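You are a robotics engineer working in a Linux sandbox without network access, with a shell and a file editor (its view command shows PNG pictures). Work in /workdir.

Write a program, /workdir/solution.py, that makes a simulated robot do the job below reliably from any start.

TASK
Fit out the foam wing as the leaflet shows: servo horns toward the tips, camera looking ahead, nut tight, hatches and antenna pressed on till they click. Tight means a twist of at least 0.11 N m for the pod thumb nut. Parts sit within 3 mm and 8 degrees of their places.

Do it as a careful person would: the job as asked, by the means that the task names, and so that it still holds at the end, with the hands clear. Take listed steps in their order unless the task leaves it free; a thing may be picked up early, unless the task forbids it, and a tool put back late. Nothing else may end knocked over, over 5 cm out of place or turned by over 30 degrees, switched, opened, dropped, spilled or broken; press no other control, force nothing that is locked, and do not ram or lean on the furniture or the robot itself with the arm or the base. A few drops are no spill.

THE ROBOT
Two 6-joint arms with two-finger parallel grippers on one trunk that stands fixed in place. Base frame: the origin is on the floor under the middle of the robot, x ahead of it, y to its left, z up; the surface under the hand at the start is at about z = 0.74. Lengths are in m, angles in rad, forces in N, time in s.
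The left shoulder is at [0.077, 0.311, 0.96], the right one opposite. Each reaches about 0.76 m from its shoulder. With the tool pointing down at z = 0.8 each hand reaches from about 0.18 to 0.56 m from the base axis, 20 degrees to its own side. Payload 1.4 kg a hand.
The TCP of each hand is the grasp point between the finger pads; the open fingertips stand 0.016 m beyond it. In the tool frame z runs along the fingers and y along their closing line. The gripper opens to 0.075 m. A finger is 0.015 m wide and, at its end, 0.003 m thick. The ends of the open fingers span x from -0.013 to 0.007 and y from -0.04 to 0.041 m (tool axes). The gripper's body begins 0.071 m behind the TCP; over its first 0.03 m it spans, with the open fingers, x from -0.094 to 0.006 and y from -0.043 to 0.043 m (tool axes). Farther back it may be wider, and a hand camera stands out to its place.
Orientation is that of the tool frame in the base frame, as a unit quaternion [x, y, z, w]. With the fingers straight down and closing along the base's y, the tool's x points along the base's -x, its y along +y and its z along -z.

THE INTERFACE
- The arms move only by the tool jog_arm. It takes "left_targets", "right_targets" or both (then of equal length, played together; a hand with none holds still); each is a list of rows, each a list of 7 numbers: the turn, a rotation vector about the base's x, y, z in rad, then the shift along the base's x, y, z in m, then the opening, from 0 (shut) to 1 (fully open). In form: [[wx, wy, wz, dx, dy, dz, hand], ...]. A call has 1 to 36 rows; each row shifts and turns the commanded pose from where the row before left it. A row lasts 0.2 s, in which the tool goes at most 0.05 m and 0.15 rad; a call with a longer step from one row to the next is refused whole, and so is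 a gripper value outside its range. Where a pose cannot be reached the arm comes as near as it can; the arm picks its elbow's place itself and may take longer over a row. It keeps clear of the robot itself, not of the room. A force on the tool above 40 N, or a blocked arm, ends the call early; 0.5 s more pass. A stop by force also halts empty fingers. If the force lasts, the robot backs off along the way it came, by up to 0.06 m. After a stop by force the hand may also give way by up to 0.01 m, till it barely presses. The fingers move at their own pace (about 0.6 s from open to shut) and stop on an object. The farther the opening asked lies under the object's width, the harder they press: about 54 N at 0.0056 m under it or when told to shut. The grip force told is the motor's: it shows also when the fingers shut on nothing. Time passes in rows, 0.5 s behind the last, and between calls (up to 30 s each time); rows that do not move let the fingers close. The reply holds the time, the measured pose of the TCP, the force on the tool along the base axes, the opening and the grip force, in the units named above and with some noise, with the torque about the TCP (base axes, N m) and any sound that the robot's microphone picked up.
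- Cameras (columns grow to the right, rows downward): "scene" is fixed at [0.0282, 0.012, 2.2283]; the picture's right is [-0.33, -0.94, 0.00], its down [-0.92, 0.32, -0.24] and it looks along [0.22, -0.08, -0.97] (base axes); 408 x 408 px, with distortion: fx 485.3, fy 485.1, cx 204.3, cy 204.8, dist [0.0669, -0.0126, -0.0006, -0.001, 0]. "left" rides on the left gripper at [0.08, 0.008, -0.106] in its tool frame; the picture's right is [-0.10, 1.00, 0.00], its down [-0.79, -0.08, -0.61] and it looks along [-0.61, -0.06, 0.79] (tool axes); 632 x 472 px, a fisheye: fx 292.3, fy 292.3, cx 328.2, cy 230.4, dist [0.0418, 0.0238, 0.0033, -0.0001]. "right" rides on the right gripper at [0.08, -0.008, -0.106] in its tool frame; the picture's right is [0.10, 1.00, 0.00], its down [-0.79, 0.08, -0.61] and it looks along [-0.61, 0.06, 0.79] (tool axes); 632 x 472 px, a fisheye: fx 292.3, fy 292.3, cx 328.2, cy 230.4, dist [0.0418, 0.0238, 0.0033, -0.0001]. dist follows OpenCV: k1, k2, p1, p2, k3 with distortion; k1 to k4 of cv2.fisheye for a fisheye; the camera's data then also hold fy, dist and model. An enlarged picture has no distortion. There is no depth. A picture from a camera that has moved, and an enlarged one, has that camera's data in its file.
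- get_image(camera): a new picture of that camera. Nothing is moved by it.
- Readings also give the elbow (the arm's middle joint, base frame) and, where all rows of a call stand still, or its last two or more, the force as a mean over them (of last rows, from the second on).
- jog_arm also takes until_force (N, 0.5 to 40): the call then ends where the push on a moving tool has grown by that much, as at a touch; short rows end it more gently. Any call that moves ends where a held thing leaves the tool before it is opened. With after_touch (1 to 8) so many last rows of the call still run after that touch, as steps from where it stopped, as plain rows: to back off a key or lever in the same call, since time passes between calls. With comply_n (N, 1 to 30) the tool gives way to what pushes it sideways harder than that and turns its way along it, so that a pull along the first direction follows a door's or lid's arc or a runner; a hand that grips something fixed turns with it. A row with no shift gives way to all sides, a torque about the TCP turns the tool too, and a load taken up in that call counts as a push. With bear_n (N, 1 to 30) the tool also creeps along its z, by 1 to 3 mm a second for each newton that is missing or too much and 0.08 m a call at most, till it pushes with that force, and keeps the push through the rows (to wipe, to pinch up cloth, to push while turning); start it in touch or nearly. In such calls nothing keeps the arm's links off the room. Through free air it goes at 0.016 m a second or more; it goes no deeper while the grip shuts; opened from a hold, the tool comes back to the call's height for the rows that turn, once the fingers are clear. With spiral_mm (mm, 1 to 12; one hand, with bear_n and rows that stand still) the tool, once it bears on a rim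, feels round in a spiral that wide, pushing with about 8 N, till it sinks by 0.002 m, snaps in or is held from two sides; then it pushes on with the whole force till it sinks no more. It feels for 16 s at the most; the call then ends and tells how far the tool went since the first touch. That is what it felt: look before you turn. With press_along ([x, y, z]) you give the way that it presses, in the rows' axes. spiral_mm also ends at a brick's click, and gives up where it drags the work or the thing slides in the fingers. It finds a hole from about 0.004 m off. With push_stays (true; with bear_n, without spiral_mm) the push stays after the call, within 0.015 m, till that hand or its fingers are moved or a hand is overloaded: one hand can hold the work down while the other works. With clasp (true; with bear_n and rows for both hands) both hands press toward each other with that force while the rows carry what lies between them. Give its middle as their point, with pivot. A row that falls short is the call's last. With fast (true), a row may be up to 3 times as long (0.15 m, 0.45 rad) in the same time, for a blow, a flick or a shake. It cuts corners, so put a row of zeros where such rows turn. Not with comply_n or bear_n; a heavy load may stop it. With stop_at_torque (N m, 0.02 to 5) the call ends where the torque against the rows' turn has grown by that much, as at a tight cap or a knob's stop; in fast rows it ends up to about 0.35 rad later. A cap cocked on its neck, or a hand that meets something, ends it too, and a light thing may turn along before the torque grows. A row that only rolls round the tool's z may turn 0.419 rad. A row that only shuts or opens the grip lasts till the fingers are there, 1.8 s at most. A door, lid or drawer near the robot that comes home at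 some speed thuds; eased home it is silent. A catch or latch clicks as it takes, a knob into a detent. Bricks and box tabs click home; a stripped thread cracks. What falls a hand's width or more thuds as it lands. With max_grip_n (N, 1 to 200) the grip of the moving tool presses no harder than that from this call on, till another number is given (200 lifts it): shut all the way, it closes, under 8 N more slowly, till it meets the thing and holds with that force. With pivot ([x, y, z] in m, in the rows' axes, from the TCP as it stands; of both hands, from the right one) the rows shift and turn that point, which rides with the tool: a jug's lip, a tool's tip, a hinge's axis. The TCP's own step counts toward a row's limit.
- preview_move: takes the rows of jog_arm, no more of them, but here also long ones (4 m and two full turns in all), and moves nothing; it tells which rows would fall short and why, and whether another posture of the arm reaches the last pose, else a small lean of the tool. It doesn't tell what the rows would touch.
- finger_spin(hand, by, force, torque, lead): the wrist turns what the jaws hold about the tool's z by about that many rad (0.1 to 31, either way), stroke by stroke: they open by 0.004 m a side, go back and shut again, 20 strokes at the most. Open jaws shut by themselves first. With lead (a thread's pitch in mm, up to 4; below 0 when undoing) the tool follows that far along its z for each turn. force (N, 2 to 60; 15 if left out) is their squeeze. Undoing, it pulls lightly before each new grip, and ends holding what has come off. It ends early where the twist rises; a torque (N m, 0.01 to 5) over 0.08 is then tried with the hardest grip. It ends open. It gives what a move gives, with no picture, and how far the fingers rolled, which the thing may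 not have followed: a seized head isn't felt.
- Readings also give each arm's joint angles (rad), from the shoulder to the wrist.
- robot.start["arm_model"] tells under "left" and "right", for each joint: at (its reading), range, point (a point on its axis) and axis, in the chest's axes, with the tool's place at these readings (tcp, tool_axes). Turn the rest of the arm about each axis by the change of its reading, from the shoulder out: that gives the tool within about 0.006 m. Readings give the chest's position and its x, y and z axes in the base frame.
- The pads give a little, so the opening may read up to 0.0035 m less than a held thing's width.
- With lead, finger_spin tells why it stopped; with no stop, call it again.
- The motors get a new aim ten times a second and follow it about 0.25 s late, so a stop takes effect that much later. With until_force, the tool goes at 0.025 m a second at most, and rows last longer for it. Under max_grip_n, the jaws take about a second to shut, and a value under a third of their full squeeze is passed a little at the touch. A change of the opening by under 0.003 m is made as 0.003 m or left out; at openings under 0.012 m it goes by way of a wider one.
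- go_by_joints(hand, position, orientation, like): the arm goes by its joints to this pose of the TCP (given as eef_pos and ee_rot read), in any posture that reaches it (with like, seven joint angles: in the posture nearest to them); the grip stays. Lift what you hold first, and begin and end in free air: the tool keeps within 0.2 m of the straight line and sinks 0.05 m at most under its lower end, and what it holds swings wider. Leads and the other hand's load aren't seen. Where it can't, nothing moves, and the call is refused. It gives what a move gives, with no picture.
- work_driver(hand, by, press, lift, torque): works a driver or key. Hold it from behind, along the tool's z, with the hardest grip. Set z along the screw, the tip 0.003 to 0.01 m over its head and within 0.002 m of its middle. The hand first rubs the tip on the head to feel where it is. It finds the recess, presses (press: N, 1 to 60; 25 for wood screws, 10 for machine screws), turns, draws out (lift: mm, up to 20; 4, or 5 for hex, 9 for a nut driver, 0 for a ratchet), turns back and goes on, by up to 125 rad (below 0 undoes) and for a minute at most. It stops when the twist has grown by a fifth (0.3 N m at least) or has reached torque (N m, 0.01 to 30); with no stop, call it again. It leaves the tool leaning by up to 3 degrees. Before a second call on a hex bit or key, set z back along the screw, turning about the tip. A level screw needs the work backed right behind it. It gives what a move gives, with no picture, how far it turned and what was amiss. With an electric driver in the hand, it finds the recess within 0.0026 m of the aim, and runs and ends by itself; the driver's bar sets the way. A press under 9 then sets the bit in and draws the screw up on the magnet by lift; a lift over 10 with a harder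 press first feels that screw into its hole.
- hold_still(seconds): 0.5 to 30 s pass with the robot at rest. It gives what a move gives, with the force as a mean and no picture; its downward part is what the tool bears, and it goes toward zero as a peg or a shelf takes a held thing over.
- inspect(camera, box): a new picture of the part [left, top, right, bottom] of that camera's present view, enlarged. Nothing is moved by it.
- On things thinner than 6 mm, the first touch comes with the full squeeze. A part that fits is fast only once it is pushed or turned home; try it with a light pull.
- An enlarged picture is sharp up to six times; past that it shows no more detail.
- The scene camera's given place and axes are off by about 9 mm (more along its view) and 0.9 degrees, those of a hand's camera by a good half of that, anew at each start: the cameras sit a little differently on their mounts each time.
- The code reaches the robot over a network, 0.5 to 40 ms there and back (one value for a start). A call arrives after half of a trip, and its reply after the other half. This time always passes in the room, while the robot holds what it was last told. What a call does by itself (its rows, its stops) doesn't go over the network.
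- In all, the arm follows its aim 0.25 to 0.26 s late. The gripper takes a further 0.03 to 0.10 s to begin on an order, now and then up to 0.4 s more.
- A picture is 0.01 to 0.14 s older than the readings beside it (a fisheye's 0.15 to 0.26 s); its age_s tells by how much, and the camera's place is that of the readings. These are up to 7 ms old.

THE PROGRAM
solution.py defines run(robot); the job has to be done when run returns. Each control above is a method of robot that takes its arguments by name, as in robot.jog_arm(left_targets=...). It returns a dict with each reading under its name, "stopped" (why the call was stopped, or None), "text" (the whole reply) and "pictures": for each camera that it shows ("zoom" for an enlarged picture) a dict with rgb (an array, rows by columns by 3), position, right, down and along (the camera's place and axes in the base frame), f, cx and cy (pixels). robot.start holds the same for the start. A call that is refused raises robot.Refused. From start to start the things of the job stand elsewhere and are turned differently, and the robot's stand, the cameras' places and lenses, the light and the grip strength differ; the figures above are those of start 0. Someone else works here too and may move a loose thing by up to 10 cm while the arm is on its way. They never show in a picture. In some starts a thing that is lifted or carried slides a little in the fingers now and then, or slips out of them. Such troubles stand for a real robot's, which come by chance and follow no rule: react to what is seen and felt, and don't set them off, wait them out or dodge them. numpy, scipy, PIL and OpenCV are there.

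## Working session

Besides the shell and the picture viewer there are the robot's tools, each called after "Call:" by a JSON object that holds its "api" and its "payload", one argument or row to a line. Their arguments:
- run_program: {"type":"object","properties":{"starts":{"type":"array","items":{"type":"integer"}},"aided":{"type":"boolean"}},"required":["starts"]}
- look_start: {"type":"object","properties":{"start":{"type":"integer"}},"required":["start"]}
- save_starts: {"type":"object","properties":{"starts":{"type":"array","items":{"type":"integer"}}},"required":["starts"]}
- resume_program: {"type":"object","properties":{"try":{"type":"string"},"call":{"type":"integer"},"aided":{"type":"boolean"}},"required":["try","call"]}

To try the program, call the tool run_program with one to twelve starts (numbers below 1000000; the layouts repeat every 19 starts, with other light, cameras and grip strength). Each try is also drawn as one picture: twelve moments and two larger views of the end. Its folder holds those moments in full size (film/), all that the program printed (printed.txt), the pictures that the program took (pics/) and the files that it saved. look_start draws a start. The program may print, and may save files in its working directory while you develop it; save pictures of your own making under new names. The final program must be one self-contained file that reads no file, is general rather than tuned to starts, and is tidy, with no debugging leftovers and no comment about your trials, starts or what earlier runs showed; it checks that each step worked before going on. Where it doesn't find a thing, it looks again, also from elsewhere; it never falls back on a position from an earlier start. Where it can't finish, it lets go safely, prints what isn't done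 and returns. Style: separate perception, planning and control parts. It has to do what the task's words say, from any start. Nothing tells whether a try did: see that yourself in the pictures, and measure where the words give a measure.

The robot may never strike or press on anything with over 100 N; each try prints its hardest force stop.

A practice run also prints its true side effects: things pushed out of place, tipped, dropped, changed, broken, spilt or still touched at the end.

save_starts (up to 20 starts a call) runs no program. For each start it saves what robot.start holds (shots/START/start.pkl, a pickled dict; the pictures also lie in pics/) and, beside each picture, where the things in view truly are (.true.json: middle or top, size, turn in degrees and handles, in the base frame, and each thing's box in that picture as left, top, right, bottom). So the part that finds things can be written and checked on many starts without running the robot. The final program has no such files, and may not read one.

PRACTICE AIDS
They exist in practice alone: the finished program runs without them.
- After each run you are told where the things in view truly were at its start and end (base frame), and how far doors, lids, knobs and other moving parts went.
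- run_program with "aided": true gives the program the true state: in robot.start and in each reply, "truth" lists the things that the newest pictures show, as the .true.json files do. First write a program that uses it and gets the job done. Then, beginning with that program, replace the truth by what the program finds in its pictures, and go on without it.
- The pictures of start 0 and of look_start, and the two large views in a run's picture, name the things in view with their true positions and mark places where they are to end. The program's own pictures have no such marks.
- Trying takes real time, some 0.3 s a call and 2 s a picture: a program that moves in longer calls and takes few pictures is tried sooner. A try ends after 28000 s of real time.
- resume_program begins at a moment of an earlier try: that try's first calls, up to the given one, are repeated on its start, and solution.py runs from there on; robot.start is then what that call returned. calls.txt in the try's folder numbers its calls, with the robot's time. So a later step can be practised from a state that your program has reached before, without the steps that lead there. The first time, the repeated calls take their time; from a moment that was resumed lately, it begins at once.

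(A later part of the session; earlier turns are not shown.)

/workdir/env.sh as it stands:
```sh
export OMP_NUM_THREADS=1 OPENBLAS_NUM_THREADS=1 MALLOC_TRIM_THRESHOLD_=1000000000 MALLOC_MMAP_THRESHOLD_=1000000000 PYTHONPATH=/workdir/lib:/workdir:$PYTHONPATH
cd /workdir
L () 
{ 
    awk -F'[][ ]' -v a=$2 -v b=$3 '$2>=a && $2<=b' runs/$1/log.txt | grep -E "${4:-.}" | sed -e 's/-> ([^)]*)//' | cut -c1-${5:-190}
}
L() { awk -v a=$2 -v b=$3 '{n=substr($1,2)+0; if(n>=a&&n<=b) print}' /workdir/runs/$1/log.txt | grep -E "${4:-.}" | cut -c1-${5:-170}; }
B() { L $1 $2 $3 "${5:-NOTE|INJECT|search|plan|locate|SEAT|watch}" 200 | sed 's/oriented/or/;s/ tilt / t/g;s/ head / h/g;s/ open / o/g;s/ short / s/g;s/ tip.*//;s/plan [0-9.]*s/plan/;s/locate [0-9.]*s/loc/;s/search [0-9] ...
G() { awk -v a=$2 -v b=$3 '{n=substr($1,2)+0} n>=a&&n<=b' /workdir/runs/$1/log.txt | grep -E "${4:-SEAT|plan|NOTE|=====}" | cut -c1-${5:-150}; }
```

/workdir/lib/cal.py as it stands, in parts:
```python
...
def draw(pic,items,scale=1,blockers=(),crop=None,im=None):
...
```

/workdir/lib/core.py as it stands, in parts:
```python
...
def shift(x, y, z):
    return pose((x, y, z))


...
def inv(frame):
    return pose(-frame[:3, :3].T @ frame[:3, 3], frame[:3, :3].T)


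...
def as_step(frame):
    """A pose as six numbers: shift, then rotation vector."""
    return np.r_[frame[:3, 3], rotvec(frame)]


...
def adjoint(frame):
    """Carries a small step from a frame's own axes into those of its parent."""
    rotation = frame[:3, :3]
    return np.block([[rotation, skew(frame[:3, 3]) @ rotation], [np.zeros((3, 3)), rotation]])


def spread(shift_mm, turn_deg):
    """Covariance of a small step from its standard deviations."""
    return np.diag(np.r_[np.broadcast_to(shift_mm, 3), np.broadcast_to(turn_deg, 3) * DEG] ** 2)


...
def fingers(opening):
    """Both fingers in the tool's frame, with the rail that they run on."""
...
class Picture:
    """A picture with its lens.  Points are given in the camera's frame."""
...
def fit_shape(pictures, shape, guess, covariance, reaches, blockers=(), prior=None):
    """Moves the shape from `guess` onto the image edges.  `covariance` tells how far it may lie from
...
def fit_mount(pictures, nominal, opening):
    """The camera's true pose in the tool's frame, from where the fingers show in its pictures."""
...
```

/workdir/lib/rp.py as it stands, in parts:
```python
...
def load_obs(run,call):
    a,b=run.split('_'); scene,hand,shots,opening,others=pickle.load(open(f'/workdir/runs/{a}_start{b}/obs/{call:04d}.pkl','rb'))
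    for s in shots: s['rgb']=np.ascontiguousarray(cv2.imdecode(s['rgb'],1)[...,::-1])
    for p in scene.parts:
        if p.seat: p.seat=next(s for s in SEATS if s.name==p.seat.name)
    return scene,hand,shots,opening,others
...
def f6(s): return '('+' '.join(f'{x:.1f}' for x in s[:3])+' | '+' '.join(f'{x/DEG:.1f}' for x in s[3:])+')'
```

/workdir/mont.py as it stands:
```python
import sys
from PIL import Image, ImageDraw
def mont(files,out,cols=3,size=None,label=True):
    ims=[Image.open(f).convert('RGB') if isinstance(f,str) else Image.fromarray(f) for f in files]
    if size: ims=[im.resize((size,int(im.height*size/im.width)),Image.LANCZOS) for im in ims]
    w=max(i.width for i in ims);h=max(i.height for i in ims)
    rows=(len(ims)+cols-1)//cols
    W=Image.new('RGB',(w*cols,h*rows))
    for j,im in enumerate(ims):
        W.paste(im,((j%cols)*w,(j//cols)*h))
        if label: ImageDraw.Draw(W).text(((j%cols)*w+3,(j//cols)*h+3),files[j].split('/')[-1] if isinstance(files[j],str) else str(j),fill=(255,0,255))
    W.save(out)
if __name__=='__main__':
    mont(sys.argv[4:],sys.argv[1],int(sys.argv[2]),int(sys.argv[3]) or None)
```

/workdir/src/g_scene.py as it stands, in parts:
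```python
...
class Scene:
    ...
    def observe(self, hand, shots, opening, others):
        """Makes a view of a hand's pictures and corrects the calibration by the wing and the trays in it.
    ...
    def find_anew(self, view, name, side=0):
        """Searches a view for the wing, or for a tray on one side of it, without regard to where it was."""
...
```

View /workdir/v/a.png

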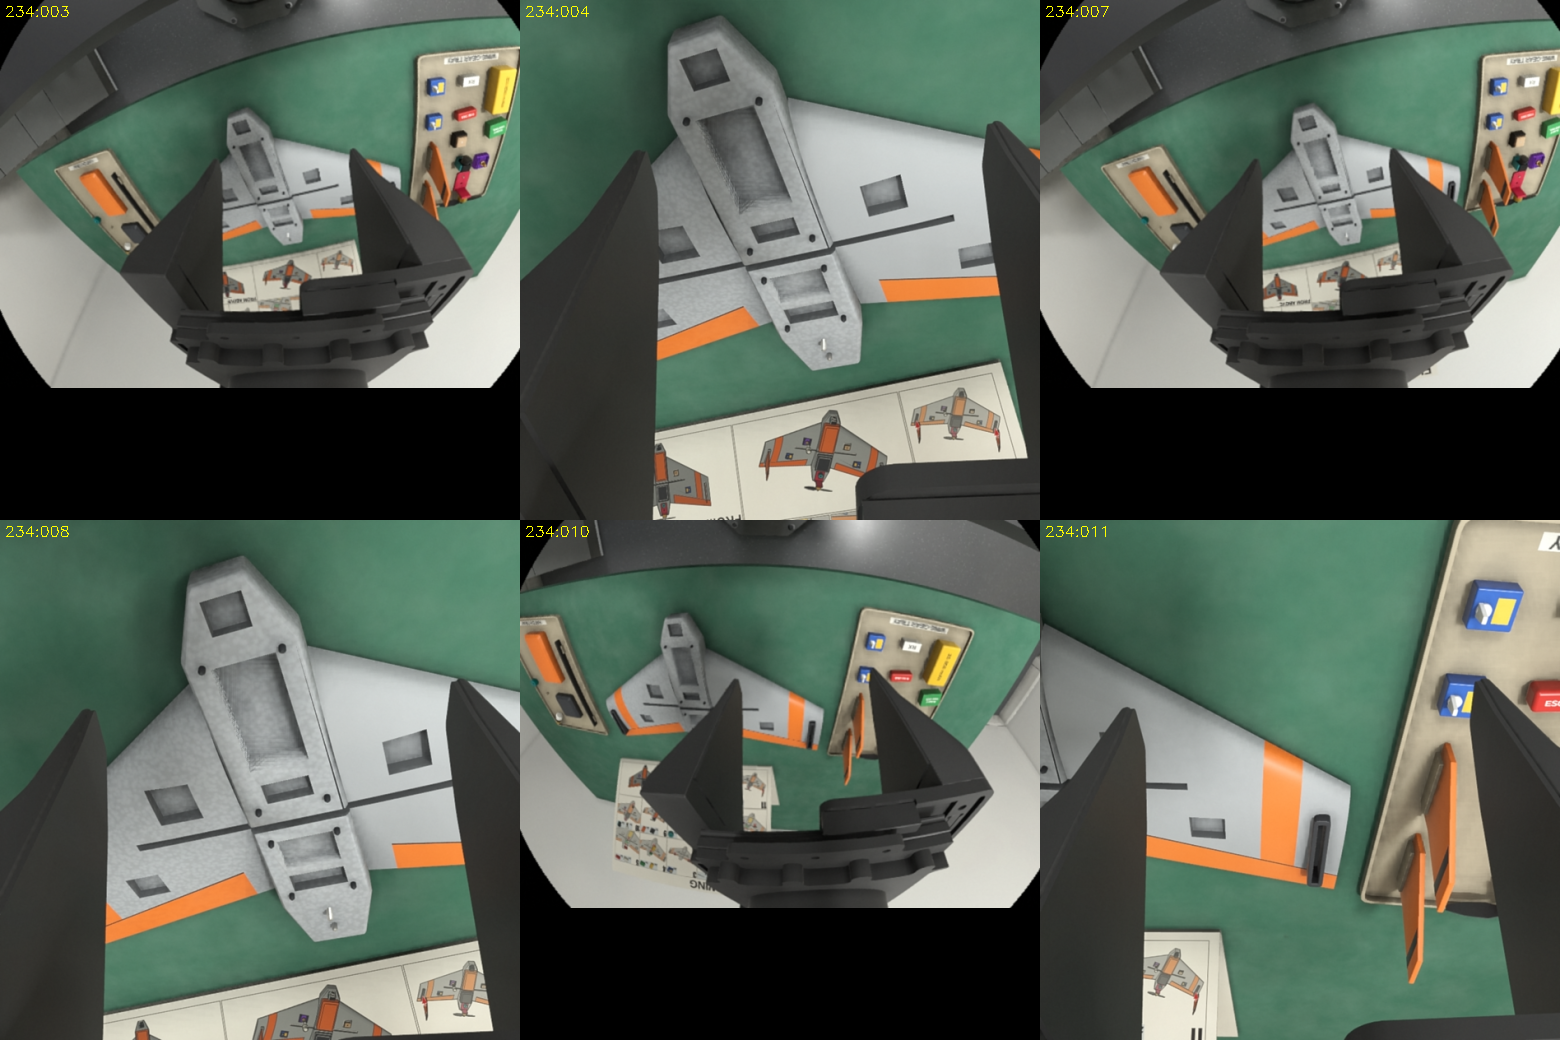

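```bash
cd /workdir; source env.sh; grep -n "def calibrate" -A48 src/k_job.py
```

```text
33:    def calibrate(self, arm):
34-        scene, calibration, hand = self.scene, self.rig.calibration, arm.hand
35-        for y, swing in ((60, 10), (20, 10), (160, -10), (160, 35)):
36-            arm.travel(shift(290, SIDE[hand] * y, 960) @ turn(Z, -SIDE[hand] * swing * DEG) @ DOWNWARD)
37-            shots = arm.shoot((apply(arm.tool, (-10, 0, 0)), 55))
38-            calibration.mounts[hand], support = fit_mount([Picture(shot) for shot in shots], scene.nominal_mounts[hand], round(arm.width))
39-            view = scene.observe(hand, shots, arm.width, [])
40-            if support > 0.5 and (scene.wing_seen or scene.find_anew(view, "wing")):
41-                scene.balance[hand] = foam_balance(view, scene.wing)
42-                scene.look_for_leaflet(view)
43-                return
44-        raise Trouble(f"the {hand} camera does not find the wing")
45-
46-    def survey_tray(self, arm):
47-        scene, name, used = self.scene, TRAYS[arm.hand].name, []
48-        centre = apply(scene.wing, (0, SIDE[arm.hand] * 340, 0))
49-        for _ in range(3):
50-            view = arm.look_at(centre, 310, [(centre + 75 * way * X, 110) for way in (-1, 1)], used)
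51-            if view is None:
52-                raise Trouble(f"there is no place to look at the {name} from")
53-            used.append(unit(centre - view.camera[:3, 3]))
54-            scene.look_for_leaflet(view)
55-            if name in self.rig.calibration.known or scene.find_anew(view, name, SIDE[arm.hand]):
56-                centre = self.rig.calibration.place(name)[:3, 3]
57-                parts = [part for part in scene.parts if part.kind.tray == arm.hand]
58-                scene.search(view, parts, centre)
59-                if all(part.score > LIKELY for part in parts):
60-                    break
61-        if name not in self.rig.calibration.known:
62-            raise Trouble(f"the {name} is not to be found")
63-        scene.presume(scene.parts)
64-
65-    def look_around(self, point, distance, radius, used, ways=DOWN):
66-        """A new view of a point, by the hand that has it best in reach."""
67-        arm = min(self.arms.values(), key=lambda arm: np.linalg.norm(point - self.rig.calibration.kinematics[arm.hand].base))
68-        arm.other.park()
69-        view = arm.look_at(point, distance, [(point, radius)], used, ways)
70-        if view is None:
71-            raise Trouble("there is no place to look from")
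72-        used.append(unit(point - view.camera[:3, 3]))
73-        return view
74-
75-    def find(self, part, seat):
76-        """Looks for the part for a seat: near where it was last, then over its tray, then over the whole table."""
77-        if part.missed > 1:
78-            raise Trouble(f"the {part.name} is gone")
79-        scene, tray = self.scene, self.rig.calibration.place(TRAYS[part.kind.tray].name)[:3, 3]
80-        places = [(np.r_[part.lost_at[:2], TABLE], 230)] * 2 if part.lost_at is not None else []
81-        places += [(tray, 290)] * 2 + [(apply(scene.wing, (x, y, 0)), 300) for x in (-40, 130) for y in (130, -130, 380, -380)]
```

```bash
cd /workdir; cat src/f_calibration.py; cat lib/rp.py; ls runs 2>/dev/null | tail; ls
```

```text
# ======================================================================================
# Perception: where the hands, the wing and the trays truly are
# ======================================================================================

HANDS = ("left", "right")
SIDE = {"left": 1, "right": -1}
WANDER = spread(1.0, 0.2)       # the part of a tool's error that no joint offset explains


class Calibration:
    """A Kalman filter over each arm's joint offsets, the lean of its camera and the wander of its
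    tool, and over the places of the things that lie flat on the table."""

    def __init__(self, kinematics, mounts, things):
        self.kinematics, self.mounts = kinematics, mounts      # a mount is the camera's pose in the tool's frame
        self.slot = {hand: 15 * number for number, hand in enumerate(HANDS)}
        self.slot.update({name: 30 + 3 * number for number, name in enumerate(things)})
        self.state = np.zeros(30 + 3 * len(things))
        arm = np.r_[(np.array([1.0, 1.3, 1.6, 2.2, 1.6, 2.7, 0.25, 0.25, 0.25]) * DEG) ** 2, np.diag(WANDER)]
        self.covariance = np.diag(np.r_[arm, arm, np.zeros(3 * len(things))])
        self.known, self.last_read = set(), {}

    def tool(self, hand, read):
        """The true pose of a tool that is read at `read`; this may be a stack of poses."""
        offsets, _, wander = np.split(self.state[self.slot[hand]:][:15], (6, 9))
        kinematics = self.kinematics[hand]
        angles = kinematics.angles(read)
        result = kinematics.tool(angles + offsets) @ np.linalg.inv(kinematics.tool(angles)) @ read
        result[..., :3, :3] = turn(wander[3:])[:3, :3] @ result[..., :3, :3]
        result[..., :3, 3] += wander[:3]
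        return result

    def reading(self, hand, tool):
        """The reading at which a tool truly has this pose."""
        read = tool
        for _ in range(5):
            read = read @ np.linalg.inv(self.tool(hand, read)) @ tool
        return read

    def margin(self, hand, tool):
        """How far, in rad, an arm is from its limits when the tool truly has this pose.  The trunk is
        one of them, as the controller keeps the hand, as it reads it, 6 mm off."""
        kinematics = self.kinematics[hand]
        angles = kinematics.angles(tool)
        read = angles - self.state[self.slot[hand]:][:6]
        return np.minimum.reduce([kinematics.margin(angles), kinematics.margin(read), (room_to_shelf(kinematics.tool(read)) - 4) / 50])

    def mount(self, hand):
        return shift(0, 0, TIP) @ turn(self.state[self.slot[hand] + 6:][:3]) @ shift(0, 0, -TIP) @ self.mounts[hand]

    def camera(self, hand, read):
        return self.tool(hand, read) @ self.mount(hand)

    def place(self, name):
        x, y, angle = self.state[self.slot[name]:][:3]
        return shift(x, y, TABLE) @ turn(Z, angle)

    def put(self, name, frame):
        """Takes a rough pose for a thing and forgets what was known of it."""
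        span = slice(self.slot[name], self.slot[name] + 3)
        self.state[span] = (*frame[:2, 3], heading(frame))
        self.covariance[span], self.covariance[:, span] = 0, 0
        self.loosen(name, 30, 8)
        self.known.add(name)

    @contextlib.contextmanager
    def supposing(self, name, frame):
        """Within this, a thing has another pose."""
        before = self.state.copy(), self.covariance.copy()
        self.put(name, frame)
        yield
        self.state, self.covariance = before

    def loosen(self, name, millimetres, degrees):
        span = slice(self.slot[name], self.slot[name] + 3)
        self.covariance[span, span] += np.diag([millimetres, millimetres, degrees * DEG]) ** 2

    def shake(self, hand):
        """A tool that presses on something bends away by more than its motors read."""
        span = slice(self.slot[hand] + 9, self.slot[hand] + 15)
        self.covariance[span, span] += 4 * WANDER

    def travel(self, hand, read):
        """The farther a tool goes, the less is left of its former wander."""
        distance, angle = gap(self.last_read.get(hand, read), read)
        self.last_read[hand], kept = read, 0.9 * math.exp(-distance / 150 - angle)
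        span = slice(self.slot[hand] + 9, self.slot[hand] + 15)
        self.state[span] *= kept
        self.covariance[span] *= kept
        self.covariance[:, span] *= kept
        self.covariance[span, span] += (1 - kept ** 2) * WANDER

    def sensitivity(self, hand, read, frame, name=None):
        """How the state moves the pose in which a thing at `frame` is seen, in that thing's axes."""
        rows = np.zeros((6, len(self.state)))
        rows[:, self.slot[hand]:self.slot[hand] + 15] = -adjoint(inv(frame)) @ np.hstack([
            self.kinematics[hand].screws(read), adjoint(read @ shift(0, 0, TIP))[:, 3:], adjoint(shift(*read[:3, 3]))])
        if name:
            rows[:, self.slot[name]:self.slot[name] + 3] = adjoint(inv(pose(rotation=frame[:3, :3])))[:, (0, 1, 5)]
        return rows

    def doubt(self, hand, read, frame, name=None):
        rows = self.sensitivity(hand, read, frame, name)
        return rows @ self.covariance @ rows.T

    def learn(self, hand, read, name, seen, information):
        """Takes in that a thing was seen at the pose `seen` in the camera's frame."""
        noise = np.linalg.inv(information + np.linalg.inv(spread(100, 30))) + spread(0.05, 0.02)
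        miss = as_step(inv(self.place(name)) @ self.camera(hand, read) @ seen)
        for millimetres, degrees in ((5, 1.5), (15, 5), (60, 20)):
            if miss @ np.linalg.solve(self.doubt(hand, read, self.place(name), name) + noise, miss) > 22:
                self.loosen(name, millimetres, degrees)
                self.shake(hand)
        before = self.state.copy()
        for _ in range(3):
            rows = self.sensitivity(hand, read, self.place(name), name)
            miss = as_step(inv(self.place(name)) @ self.camera(hand, read) @ seen)
            gain = self.covariance @ rows.T @ np.linalg.inv(rows @ self.covariance @ rows.T + noise)
            self.state = before + gain @ (miss + rows @ (self.state - before))
        self.covariance -= gain @ rows @ self.covariance
        self.covariance = (self.covariance + self.covariance.T) / 2


def fit_mount(pictures, nominal, opening):
    """The camera's true pose in the tool's frame, from where the fingers show in its pictures."""
    covariance = adjoint(nominal) @ spread((3, 3.5, 7), 0.3) @ adjoint(nominal).T
    tries = [fit_shape(pictures, fingers(opening), shift(*offset) @ inv(nominal), covariance, (5, 3, 1.5, 1), prior=inv(nominal))
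             for offset in [(0, 0, 0), (0, 0, 9), (0, 0, -9), (5, 0, 0), (-5, 0, 0), (0, 6, 0), (0, -6, 0)]]
    best = max(tries, key=lambda fit: fit.support)
    return inv(best.frame), best.support


def foam_balance(view, wing):
    """Gains for red, green and blue that make the wing's foam a neutral, light grey."""
    x, y = np.meshgrid(np.linspace(0.15, 0.65, 12), np.linspace(-150, 150, 40))
    x = leading_edge(np.abs(y)) * (1 - x) + trailing_edge(np.abs(y)) * x
    colours, shown = view.colours(apply(wing, np.stack([x, y, wing_top(x, y)], -1)))
    foam = np.median(colours[shown], 0)
    return foam.mean() / foam * (165 / foam.mean()) ** 0.7


"""offline replay of an observation"""
from cal import *
import core
def load_obs(run,call):
    a,b=run.split('_'); scene,hand,shots,opening,others=pickle.load(open(f'/workdir/runs/{a}_start{b}/obs/{call:04d}.pkl','rb'))
    for s in shots: s['rgb']=np.ascontiguousarray(cv2.imdecode(s['rgb'],1)[...,::-1])
    for p in scene.parts:
        if p.seat: p.seat=next(s for s in SEATS if s.name==p.seat.name)
    return scene,hand,shots,opening,others
def replay(run,call):
    scene,*rest=load_obs(run,call); return scene,scene.observe(*rest)
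def part(scene,name): return next(p for p in scene.parts if p.name==name)
def f6(s): return '('+' '.join(f'{x:.1f}' for x in s[:3])+' | '+' '.join(f'{x/DEG:.1f}' for x in s[3:])+')'
038_start1008
038_start1009
038_start1010
038_start1011
039_start1010
041_start1010
041_start1011
041_start228
041_start229
041_start234
__pycache__
brief.sh
build.py
dev_drop.sh
dev_full.sh
dev_sol.sh
e1.py
e10.py
e11.py
e2.py
e3.py
e4.py
e5.py
e6.py
e7.py
e8.py
e9.py
ed.py
env.sh
exp1.py
fingercal.pkl
h.txt
kin0.pkl
kin1.pkl
lib
mont.py
o1.txt
o2.txt
partcal0.pkl
partcal1.pkl
partcal2.pkl
partcal3.pkl
partcal4.pkl
pics
prevD.pkl
runs
shots
show.py
show2.py
show3.py
slip0.pkl
slip1.pkl
solution.py
solution_038.py
src
src_031
src_032
src_033
src_034
src_035
src_037
src_038
start0
t1.py
t10.py
t11.py
t12.py
t13.py
t14.py
t15.py
t16.py
t17.py
t18.py
t19.py
t2.py
t20.py
t21.py
t22.py
t23.py
t24.py
t25.py
t26.py
t27.py
t28.py
t29.py
t3.py
t30.py
t31.py
t32.py
t33.py
t34.py
t35.py
t36.py
t37.py
t38.py
t39.py
t4.py
t40.py
t41.py
t42.py
t43.py
t44.py
t45.py
t5.py
t6.py
t7.py
t8.py
t9.py
unused.py
v
wing_sfm.pkl
wing_sfm2.pkl
wing_sfm3.pkl
wing_sfm4.pkl
wingcal.pkl
```

```bash
cd /workdir; source env.sh; grep -n "def find_anew" -A26 src/g_scene.py; grep -n "def search_wing" -A32 src/e_search.py; ls runs/041_start234/obs | head; cat > t46.py <<'E'
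from rp import *
import os,glob
for f in sorted(glob.glob('runs/041_start234/obs/*.pkl'))[:5]:
    call=int(f[-8:-4])
    scene,hand,shots,opening,others=load_obs('041_234',call)
    m,s=fit_mount([Picture(x) for x in shots],scene.nominal_mounts[hand],75)
    view=scene.observe(hand,shots,opening,others)
    print(call,hand,opening,'support',round(s,2),f6(as_step(inv(scene.nominal_mounts[hand])@m)),scene.wing_seen,scene.find_anew(view,'wing'))
E
python3 t46.py
```

```text
230:    def find_anew(self, view, name, side=0):
231-        """Searches a view for the wing, or for a tray on one side of it, without regard to where it was."""
232-        shape = WING if name == "wing" else TRAY
233-        frame, _ = search_wing(view) if name == "wing" else search_tray(view, self.wing, side)
234-        fit = view.fit(shape, frame, spread(20, 5), (18, 12, 6, 3, 1.5), self.blockers(frame[:3, 3], shape.extent))
235-        if fit.seen < 500 or fit.support < 0.6 or name != "wing" and abs(fit.frame[2, 3] - TABLE) > 18:
236-            return False
237-        if name not in self.calibration.known:
238-            self.calibration.put(name, fit.frame)
239-        self.calibration.learn(view.hand, view.read, name, inv(view.camera) @ fit.frame, fit.information)
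240-        view.camera = self.calibration.camera(view.hand, view.read)
241-        self.wing_seen |= name == "wing"
242-        return True
243-
244-    def look_for_leaflet(self, view):
245-        """Adds what a view shows of the leaflet to what the earlier ones did."""
246-        if self.wing_seen:
247-            self.leaflet_votes += leaflet_votes(view, self.wing)
248-            self.leaflet = self.wing @ LEAFLET_PLACES[self.leaflet_votes.argmax()]
249-
250-    def follow_load(self, view, part):
251-        """Measures how a hand holds its part."""
252-        mount = self.calibration.mount(view.hand)
253-        blockers = view.blockers + [(WING_BODY, inv(view.camera) @ self.wing, -1)]
254-
255-        def fit_from(slip, slide, swing, reaches):
256-            guess = slipped(part.gripped, slip_between(part.gripped, part.frame) + slip)
99:def search_wing(view):
100-    """A rough pose of the wing from its foam and its orange stripes, with a score up to 1."""
101-    x, y = pattern_grid(270)
102-    span = np.abs(y)
103-    body = (span < 220) & (x > leading_edge(span)) & (x < trailing_edge(span)) | (span < 22) & (np.abs(x) < 140)
104-    orange = body & (span > 52) & ((x > hinge_line(span)) | (np.abs(span - 173) < 13))
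105-    around = cv2.dilate(body.astype(np.uint8), None, iterations=4) > body
106-    features, shown = top_view(view, TABLE + 14)
107-    evidence = [colour_match(features, colour) * shown for colour in ("foam", "orange")]
108-    patterns = [balanced(body & ~orange, around) / 2, balanced(orange, (body | around) & ~orange) / 2]
109-    return best_placement(evidence, patterns, np.arange(-180, 180, 7.5) * DEG)
110-
111-
112-def search_tray(view, wing, side):
113-    """A rough pose of a tray on one side of the wing from its outline, with a score up to 1."""
114-    x, y = pattern_grid(200)
115-    inset = np.minimum(TRAY.high[0] - np.abs(x), TRAY.high[1] - np.abs(y))
116-    features, shown = top_view(view, TABLE + RIM)
117-    shown &= side * apply(inv(wing), table_grid(TABLE, CELL))[..., 1] > 0
118-    evidence = (colour_match(features, "tray") - colour_match(features, "table")) * shown
119-    pattern = balanced((inset > 0) & (inset < 20), (inset < 0) & (inset > -20)) / 2
120-    return best_placement([evidence], [pattern], np.arange(-90, 90, 5) * DEG)
121-
122-
123-def leaflet_votes(view, wing):
124-    """For each of the places that the leaflet may have behind the wing, how much of its outline shows there."""
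125-    def bare(points):
126-        colours, shown = view.colours(carried(wing @ LEAFLET_PLACES, points))
127-        return colour_match(colour_features(colours), "table"), shown
128-
129-    def on_card(y, up):
130-        return np.stack(np.broadcast_arrays(up * math.sin(CARD_LEAN), y, up * math.cos(CARD_LEAN)), -1)
131-
0004.pkl
0007.pkl
0010.pkl
0013.pkl
0016.pkl
0019.pkl
0022.pkl
0025.pkl
0028.pkl
0031.pkl
4 left 75.0 support 0.41 (-4.4 7.9 -5.5 | -0.1 -0.2 -0.1) False True
7 left 75.0 support 0.43 (-5.0 7.6 -1.1 | 0.1 -0.3 -0.1) False True
10 left 75.0 support 0.46 (-4.4 8.3 -4.2 | 0.1 -0.3 0.0) False True
13 left 75.0 support 0.42 (-5.3 7.4 -0.3 | 0.0 -0.3 -0.2) False True
16 left 75.0 support 0.42 (-4.5 8.1 -5.0 | -0.0 -0.2 -0.2) False True
```

```bash
cd /workdir; source env.sh; grep -n "^def " lib/cal.py; grep -n "def draw" -A22 lib/cal.py; grep -n "def fit_shape" -A62 src/d_fit.py; grep -n "def fingers" -A25 src/c_catalogue.py src/b_shapes.py
```

```text
8:def camera_pose(p):
10:def groups(L):
16:def survey_log(i): return pickle.load(open(f"/workdir/runs/{'006' if 1<=i<=9 else '007'}_start{i}/log.pkl",'rb'))
17:def truth(i):
22:def draw(pic,items,scale=1,blockers=(),crop=None,im=None):
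37:def bundle(make,params,sig,obs,reaches,verbose=True):
70:def plane_view(pic,frame,origin,u,v,ur,vr,res,grid=5):
82:def tool_pose(r,h): return pose(np.array(r[h+'_eef_pos'])*1000,Rotation.from_quat(r[h+'_ee_rot']).as_matrix())
83:def load_survey(i):
88:def rounded(a,b,r,z,n=3):
22:def draw(pic,items,scale=1,blockers=(),crop=None,im=None):
23-    if im is None:
24-        im=np.clip(pic.rgb,0,255).astype(np.uint8)
25-        if scale!=1: im=cv2.resize(im,None,fx=scale,fy=scale,interpolation=cv2.INTER_CUBIC)
26-    U=[]
27-    for shape,frame in items:
28-        e=find_edges([pic],shape,frame,0.8,blockers)
29-        if e is None: continue
30-        P=apply(frame,e.points); u=(pic.project(P)+0.5)*scale-0.5; U.append(u)
31-        miss=dot(e.planes,P[:,None]); ok=((abs(miss)<2.5*e.sigma[:,None])&(e.merit>0.15)).any(1)
32-        for q,o,c in zip(u,ok,e.crease): cv2.circle(im,(int(q[0]*16),int(q[1]*16)),18,((0,255,255) if c else (0,255,0)) if o else (255,0,255),-1,cv2.LINE_AA,4)
33-    if crop and U:
34-        U=np.vstack(U); c=(U.min(0)+U.max(0))/2; h=max((U.max(0)-U.min(0)).max()/2*1.25,20); k=crop/(2*h)
35-        im=cv2.warpAffine(im,np.array([[k,0,crop/2-k*c[0]],[0,k,crop/2-k*c[1]]]),(crop,crop),flags=cv2.INTER_CUBIC)
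36-    return im
37-def bundle(make,params,sig,obs,reaches,verbose=True):
38-    """make(dict)->Shape; obs: list of dict(pics,frame,cov,prior,blockers). Refines params and frames."""
39-    names=[k for k in params if sig.get(k,sig['*'])>0]; p0=np.array([params[k] for k in names],float); p=p0.copy(); s0=np.array([sig.get(k,sig['*']) for k in names])
40-    mk=lambda v,key:make({**params,**dict(zip(names,v))},*(() if key is None else (key,)))
41-    for reach in reaches:
42-        made={k:(mk(p,k),[mk(p+0.02*s0[i]*np.eye(len(p))[i],k) for i in range(len(p))]) for k in set(o.get('key') for o in obs)}
43-        data=[]
44-        for o in obs:
182:def fit_shape(pictures, shape, guess, covariance, reaches, blockers=(), prior=None):
183-    """Moves the shape from `guess` onto the image edges.  `covariance` tells how far it may lie from
184-    the prior pose (the guess, if none is given), in the shape's own axes."""
185-    frame, prior, stiffness = guess, guess if prior is None else prior, np.linalg.inv(covariance)
186-    fit = Fit(guess, np.zeros((6, 6)))
187-    for reach in reaches:
188-        edges = find_edges(pictures, shape, frame, reach, blockers)
189-        if edges is None:
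190-            return Fit(frame, np.zeros((6, 6)))
191-        for scale in reach * np.array([0.6, 0.45, 0.3, 0.2, 0.15, 0.1]):
192-            planes = edges.planes @ frame[:3, :3]
193-            miss = dot(edges.planes, apply(frame, edges.points)[:, None])
194-            width = np.hypot(scale, 1.5 * edges.sigma)[:, None]
195-            likely = edges.merit * np.exp(-0.5 * (miss / width) ** 2)
196-            likely /= likely.sum(1, keepdims=True) + 0.12
197-            weight = (likely * (edges.weight / (edges.sigma ** 2 + 0.1 * scale ** 2))[:, None]).ravel()
198-            rows = np.concatenate([planes, np.cross(edges.points[:, None], planes)], -1).reshape(-1, 6)
199-            information = 0.3 * (rows.T * weight) @ rows
200-            pull = 0.3 * (rows.T * weight) @ miss.ravel() + stiffness @ as_step(inv(prior) @ frame)
201-            frame = frame @ from_step(-np.linalg.solve(information + stiffness, pull))
202-        length = shape.length[edges.index] * ~edges.crease
203-        fit = Fit(frame, information, likely.sum(1) @ length / max(length.sum(), 1e-6), length.sum(), edges)
204-    return fit
205-
206-
src/c_catalogue.py:113:def fingers(opening):
src/c_catalogue.py-114-    """Both fingers in the tool's frame, with the rail that they run on."""
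src/c_catalogue.py-115-    solids = []
src/c_catalogue.py-116-    for sign in (1, -1):
src/c_catalogue.py-117-        rings = [rectangle(back, 4 if z == TIP else 5.6, sign * (opening / 2 + inner), sign * (opening / 2 + outer), z)
src/c_catalogue.py-118-                 for z, back, inner, outer in FINGER_SECTIONS]
src/c_catalogue.py-119-        solids += [Solid(pair, "black", creases=False) for pair in zip(rings, rings[1:])]
src/c_catalogue.py-120-    solids.append(box(-94, 7, -60, 60, -101, -64, "black", outline=False))
src/c_catalogue.py-121-    return Shape(solids, spacing=2.0).without(
src/c_catalogue.py-122-        lambda place, way, _: (np.abs(way[:, 2]) < 1e-3) & (place[:, 2] < TIP) | (place[:, 2] < -45))
src/c_catalogue.py-123-
src/c_catalogue.py-124-
src/c_catalogue.py-125-def decal(x0, x1, y0, y1, z, colour):
src/c_catalogue.py-126-    return box(x0, x1, y0, y1, z - 0.5, z + 0.05, colour, outline=False)
src/c_catalogue.py-127-
src/c_catalogue.py-128-
src/c_catalogue.py-129-def make_servo():
src/c_catalogue.py-130-    horn = Solid([rectangle(-3.4, 3.4, -7.3, -4.8, 13), rectangle(-1.9, 1.9, -7.3, -4.8, 25)], "white", outline=False)
src/c_catalogue.py-131-    return Shape([block(23, 24, 0, 12.1, "blue", 1.1), decal(-7, 7, 0, 9.1, 12.1, "yellow"),
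src/c_catalogue.py-132-                  lathe([(4, 12), (4, 13.3)], "white", 0, -6, 10, outline=False), horn],
src/c_catalogue.py-133-                 [Marking(rectangle(-7.1, 7.1, 0, 9.15, 12.1), "yellow")])
src/c_catalogue.py-134-
src/c_catalogue.py-135-
src/c_catalogue.py-136-def make_transmitter():
src/c_catalogue.py-137-    ribs = [box(-12, 12, y - 0.75, y + 0.75, 10, 12.5, "purple", outline=False) for y in (-11.5, -8.3, 8.3, 11.5)]
src/c_catalogue.py-138-    return Shape([block(28, 28, 0, 10, "purple", 1), lathe([(5.3, 10), (5.3, 14)], "gold", sides=6, outline=False),
```

```bash
cd /workdir; source env.sh; cat > t47.py <<'E'
from rp import *
from mont import mont
ims=[]
for call in (4,10):
    scene,hand,shots,opening,others=load_obs('041_234',call)
    P=[Picture(x) for x in shots]
    nominal=scene.nominal_mounts[hand]
    covariance = adjoint(nominal) @ spread((3, 3.5, 7), 0.3) @ adjoint(nominal).T
    for offset in [(0, 0, 0), (0, 0, 9), (0, 0, -9), (5, 0, 0), (-5, 0, 0), (0, 6, 0), (0, -6, 0),(8,0,0),(-8,0,0),(0,10,0),(0,-10,0),(0,0,15),(0,0,-15)]:
        f=fit_shape(P, fingers(75), shift(*offset) @ inv(nominal), covariance, (5, 3, 1.5, 1), prior=inv(nominal))
        print(call,offset,round(f.support,2),f6(as_step(inv(nominal)@inv(f.frame))))
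    m,s=fit_mount(P,nominal,75)
    ims+=[draw(p,[(fingers(75),inv(m))],scale=2,crop=800) for p in P]
mont(ims,'v/a.png',2,800)
E
python3 t47.py
```

```text
4 (0, 0, 0) 0.21 (-0.8 6.8 -11.8 | 0.2 -0.2 -0.3)
4 (0, 0, 9) 0.38 (-3.1 8.5 -12.2 | -0.3 -0.2 0.0)
4 (0, 0, -9) 0.22 (-3.4 6.2 -2.3 | 0.2 -0.3 -0.5)
4 (5, 0, 0) 0.41 (-4.4 7.9 -5.5 | -0.1 -0.2 -0.1)
4 (-5, 0, 0) 0.22 (-0.7 6.7 -11.9 | 0.2 -0.2 -0.4)
4 (0, 6, 0) 0.21 (-0.6 6.5 -11.1 | 0.2 -0.3 -0.4)
4 (0, -6, 0) 0.41 (-4.4 7.9 -5.5 | -0.1 -0.2 -0.1)
4 (8, 0, 0) 0.4 (-7.8 2.0 11.4 | 0.4 -0.3 -0.5)
4 (-8, 0, 0) 0.2 (5.1 5.1 -24.8 | 0.3 -0.3 -0.9)
4 (0, 10, 0) 0.22 (-2.5 5.9 -17.0 | -0.1 -0.1 -0.4)
4 (0, -10, 0) 0.14 (-0.8 11.0 6.6 | -0.2 -0.0 -0.0)
4 (0, 0, 15) 0.38 (-2.8 8.6 -13.8 | -0.3 -0.2 0.0)
4 (0, 0, -15) 0.41 (-4.6 7.6 -3.1 | -0.1 -0.3 -0.2)
10 (0, 0, 0) 0.29 (-0.5 6.4 -11.8 | 0.2 -0.2 -0.5)
10 (0, 0, 9) 0.45 (-1.3 10.4 -22.4 | -0.3 -0.1 0.3)
10 (0, 0, -9) 0.26 (-2.1 5.6 -4.7 | 0.3 -0.3 -0.8)
10 (5, 0, 0) 0.46 (-4.4 8.3 -4.2 | 0.1 -0.3 0.0)
10 (-5, 0, 0) 0.26 (2.3 5.5 -18.0 | 0.3 -0.2 -0.8)
10 (0, 6, 0) 0.26 (-0.2 6.4 -13.0 | 0.2 -0.2 -0.5)
10 (0, -6, 0) 0.27 (-1.9 5.4 -4.5 | 0.3 -0.3 -0.8)
10 (8, 0, 0) 0.4 (-7.8 1.4 11.7 | 0.5 -0.3 -0.5)
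10 (-8, 0, 0) 0.16 (6.8 -7.8 10.8 | 0.3 0.2 -0.1)
10 (0, 10, 0) 0.26 (-2.3 -3.8 -17.4 | 0.1 -0.2 -0.7)
10 (0, -10, 0) 0.16 (-0.7 12.6 2.2 | -0.3 -0.0 0.2)
10 (0, 0, 15) 0.46 (-1.2 10.4 -22.5 | -0.3 -0.1 0.3)
10 (0, 0, -15) 0.23 (-3.8 4.9 2.6 | 0.3 -0.4 -0.9)
```

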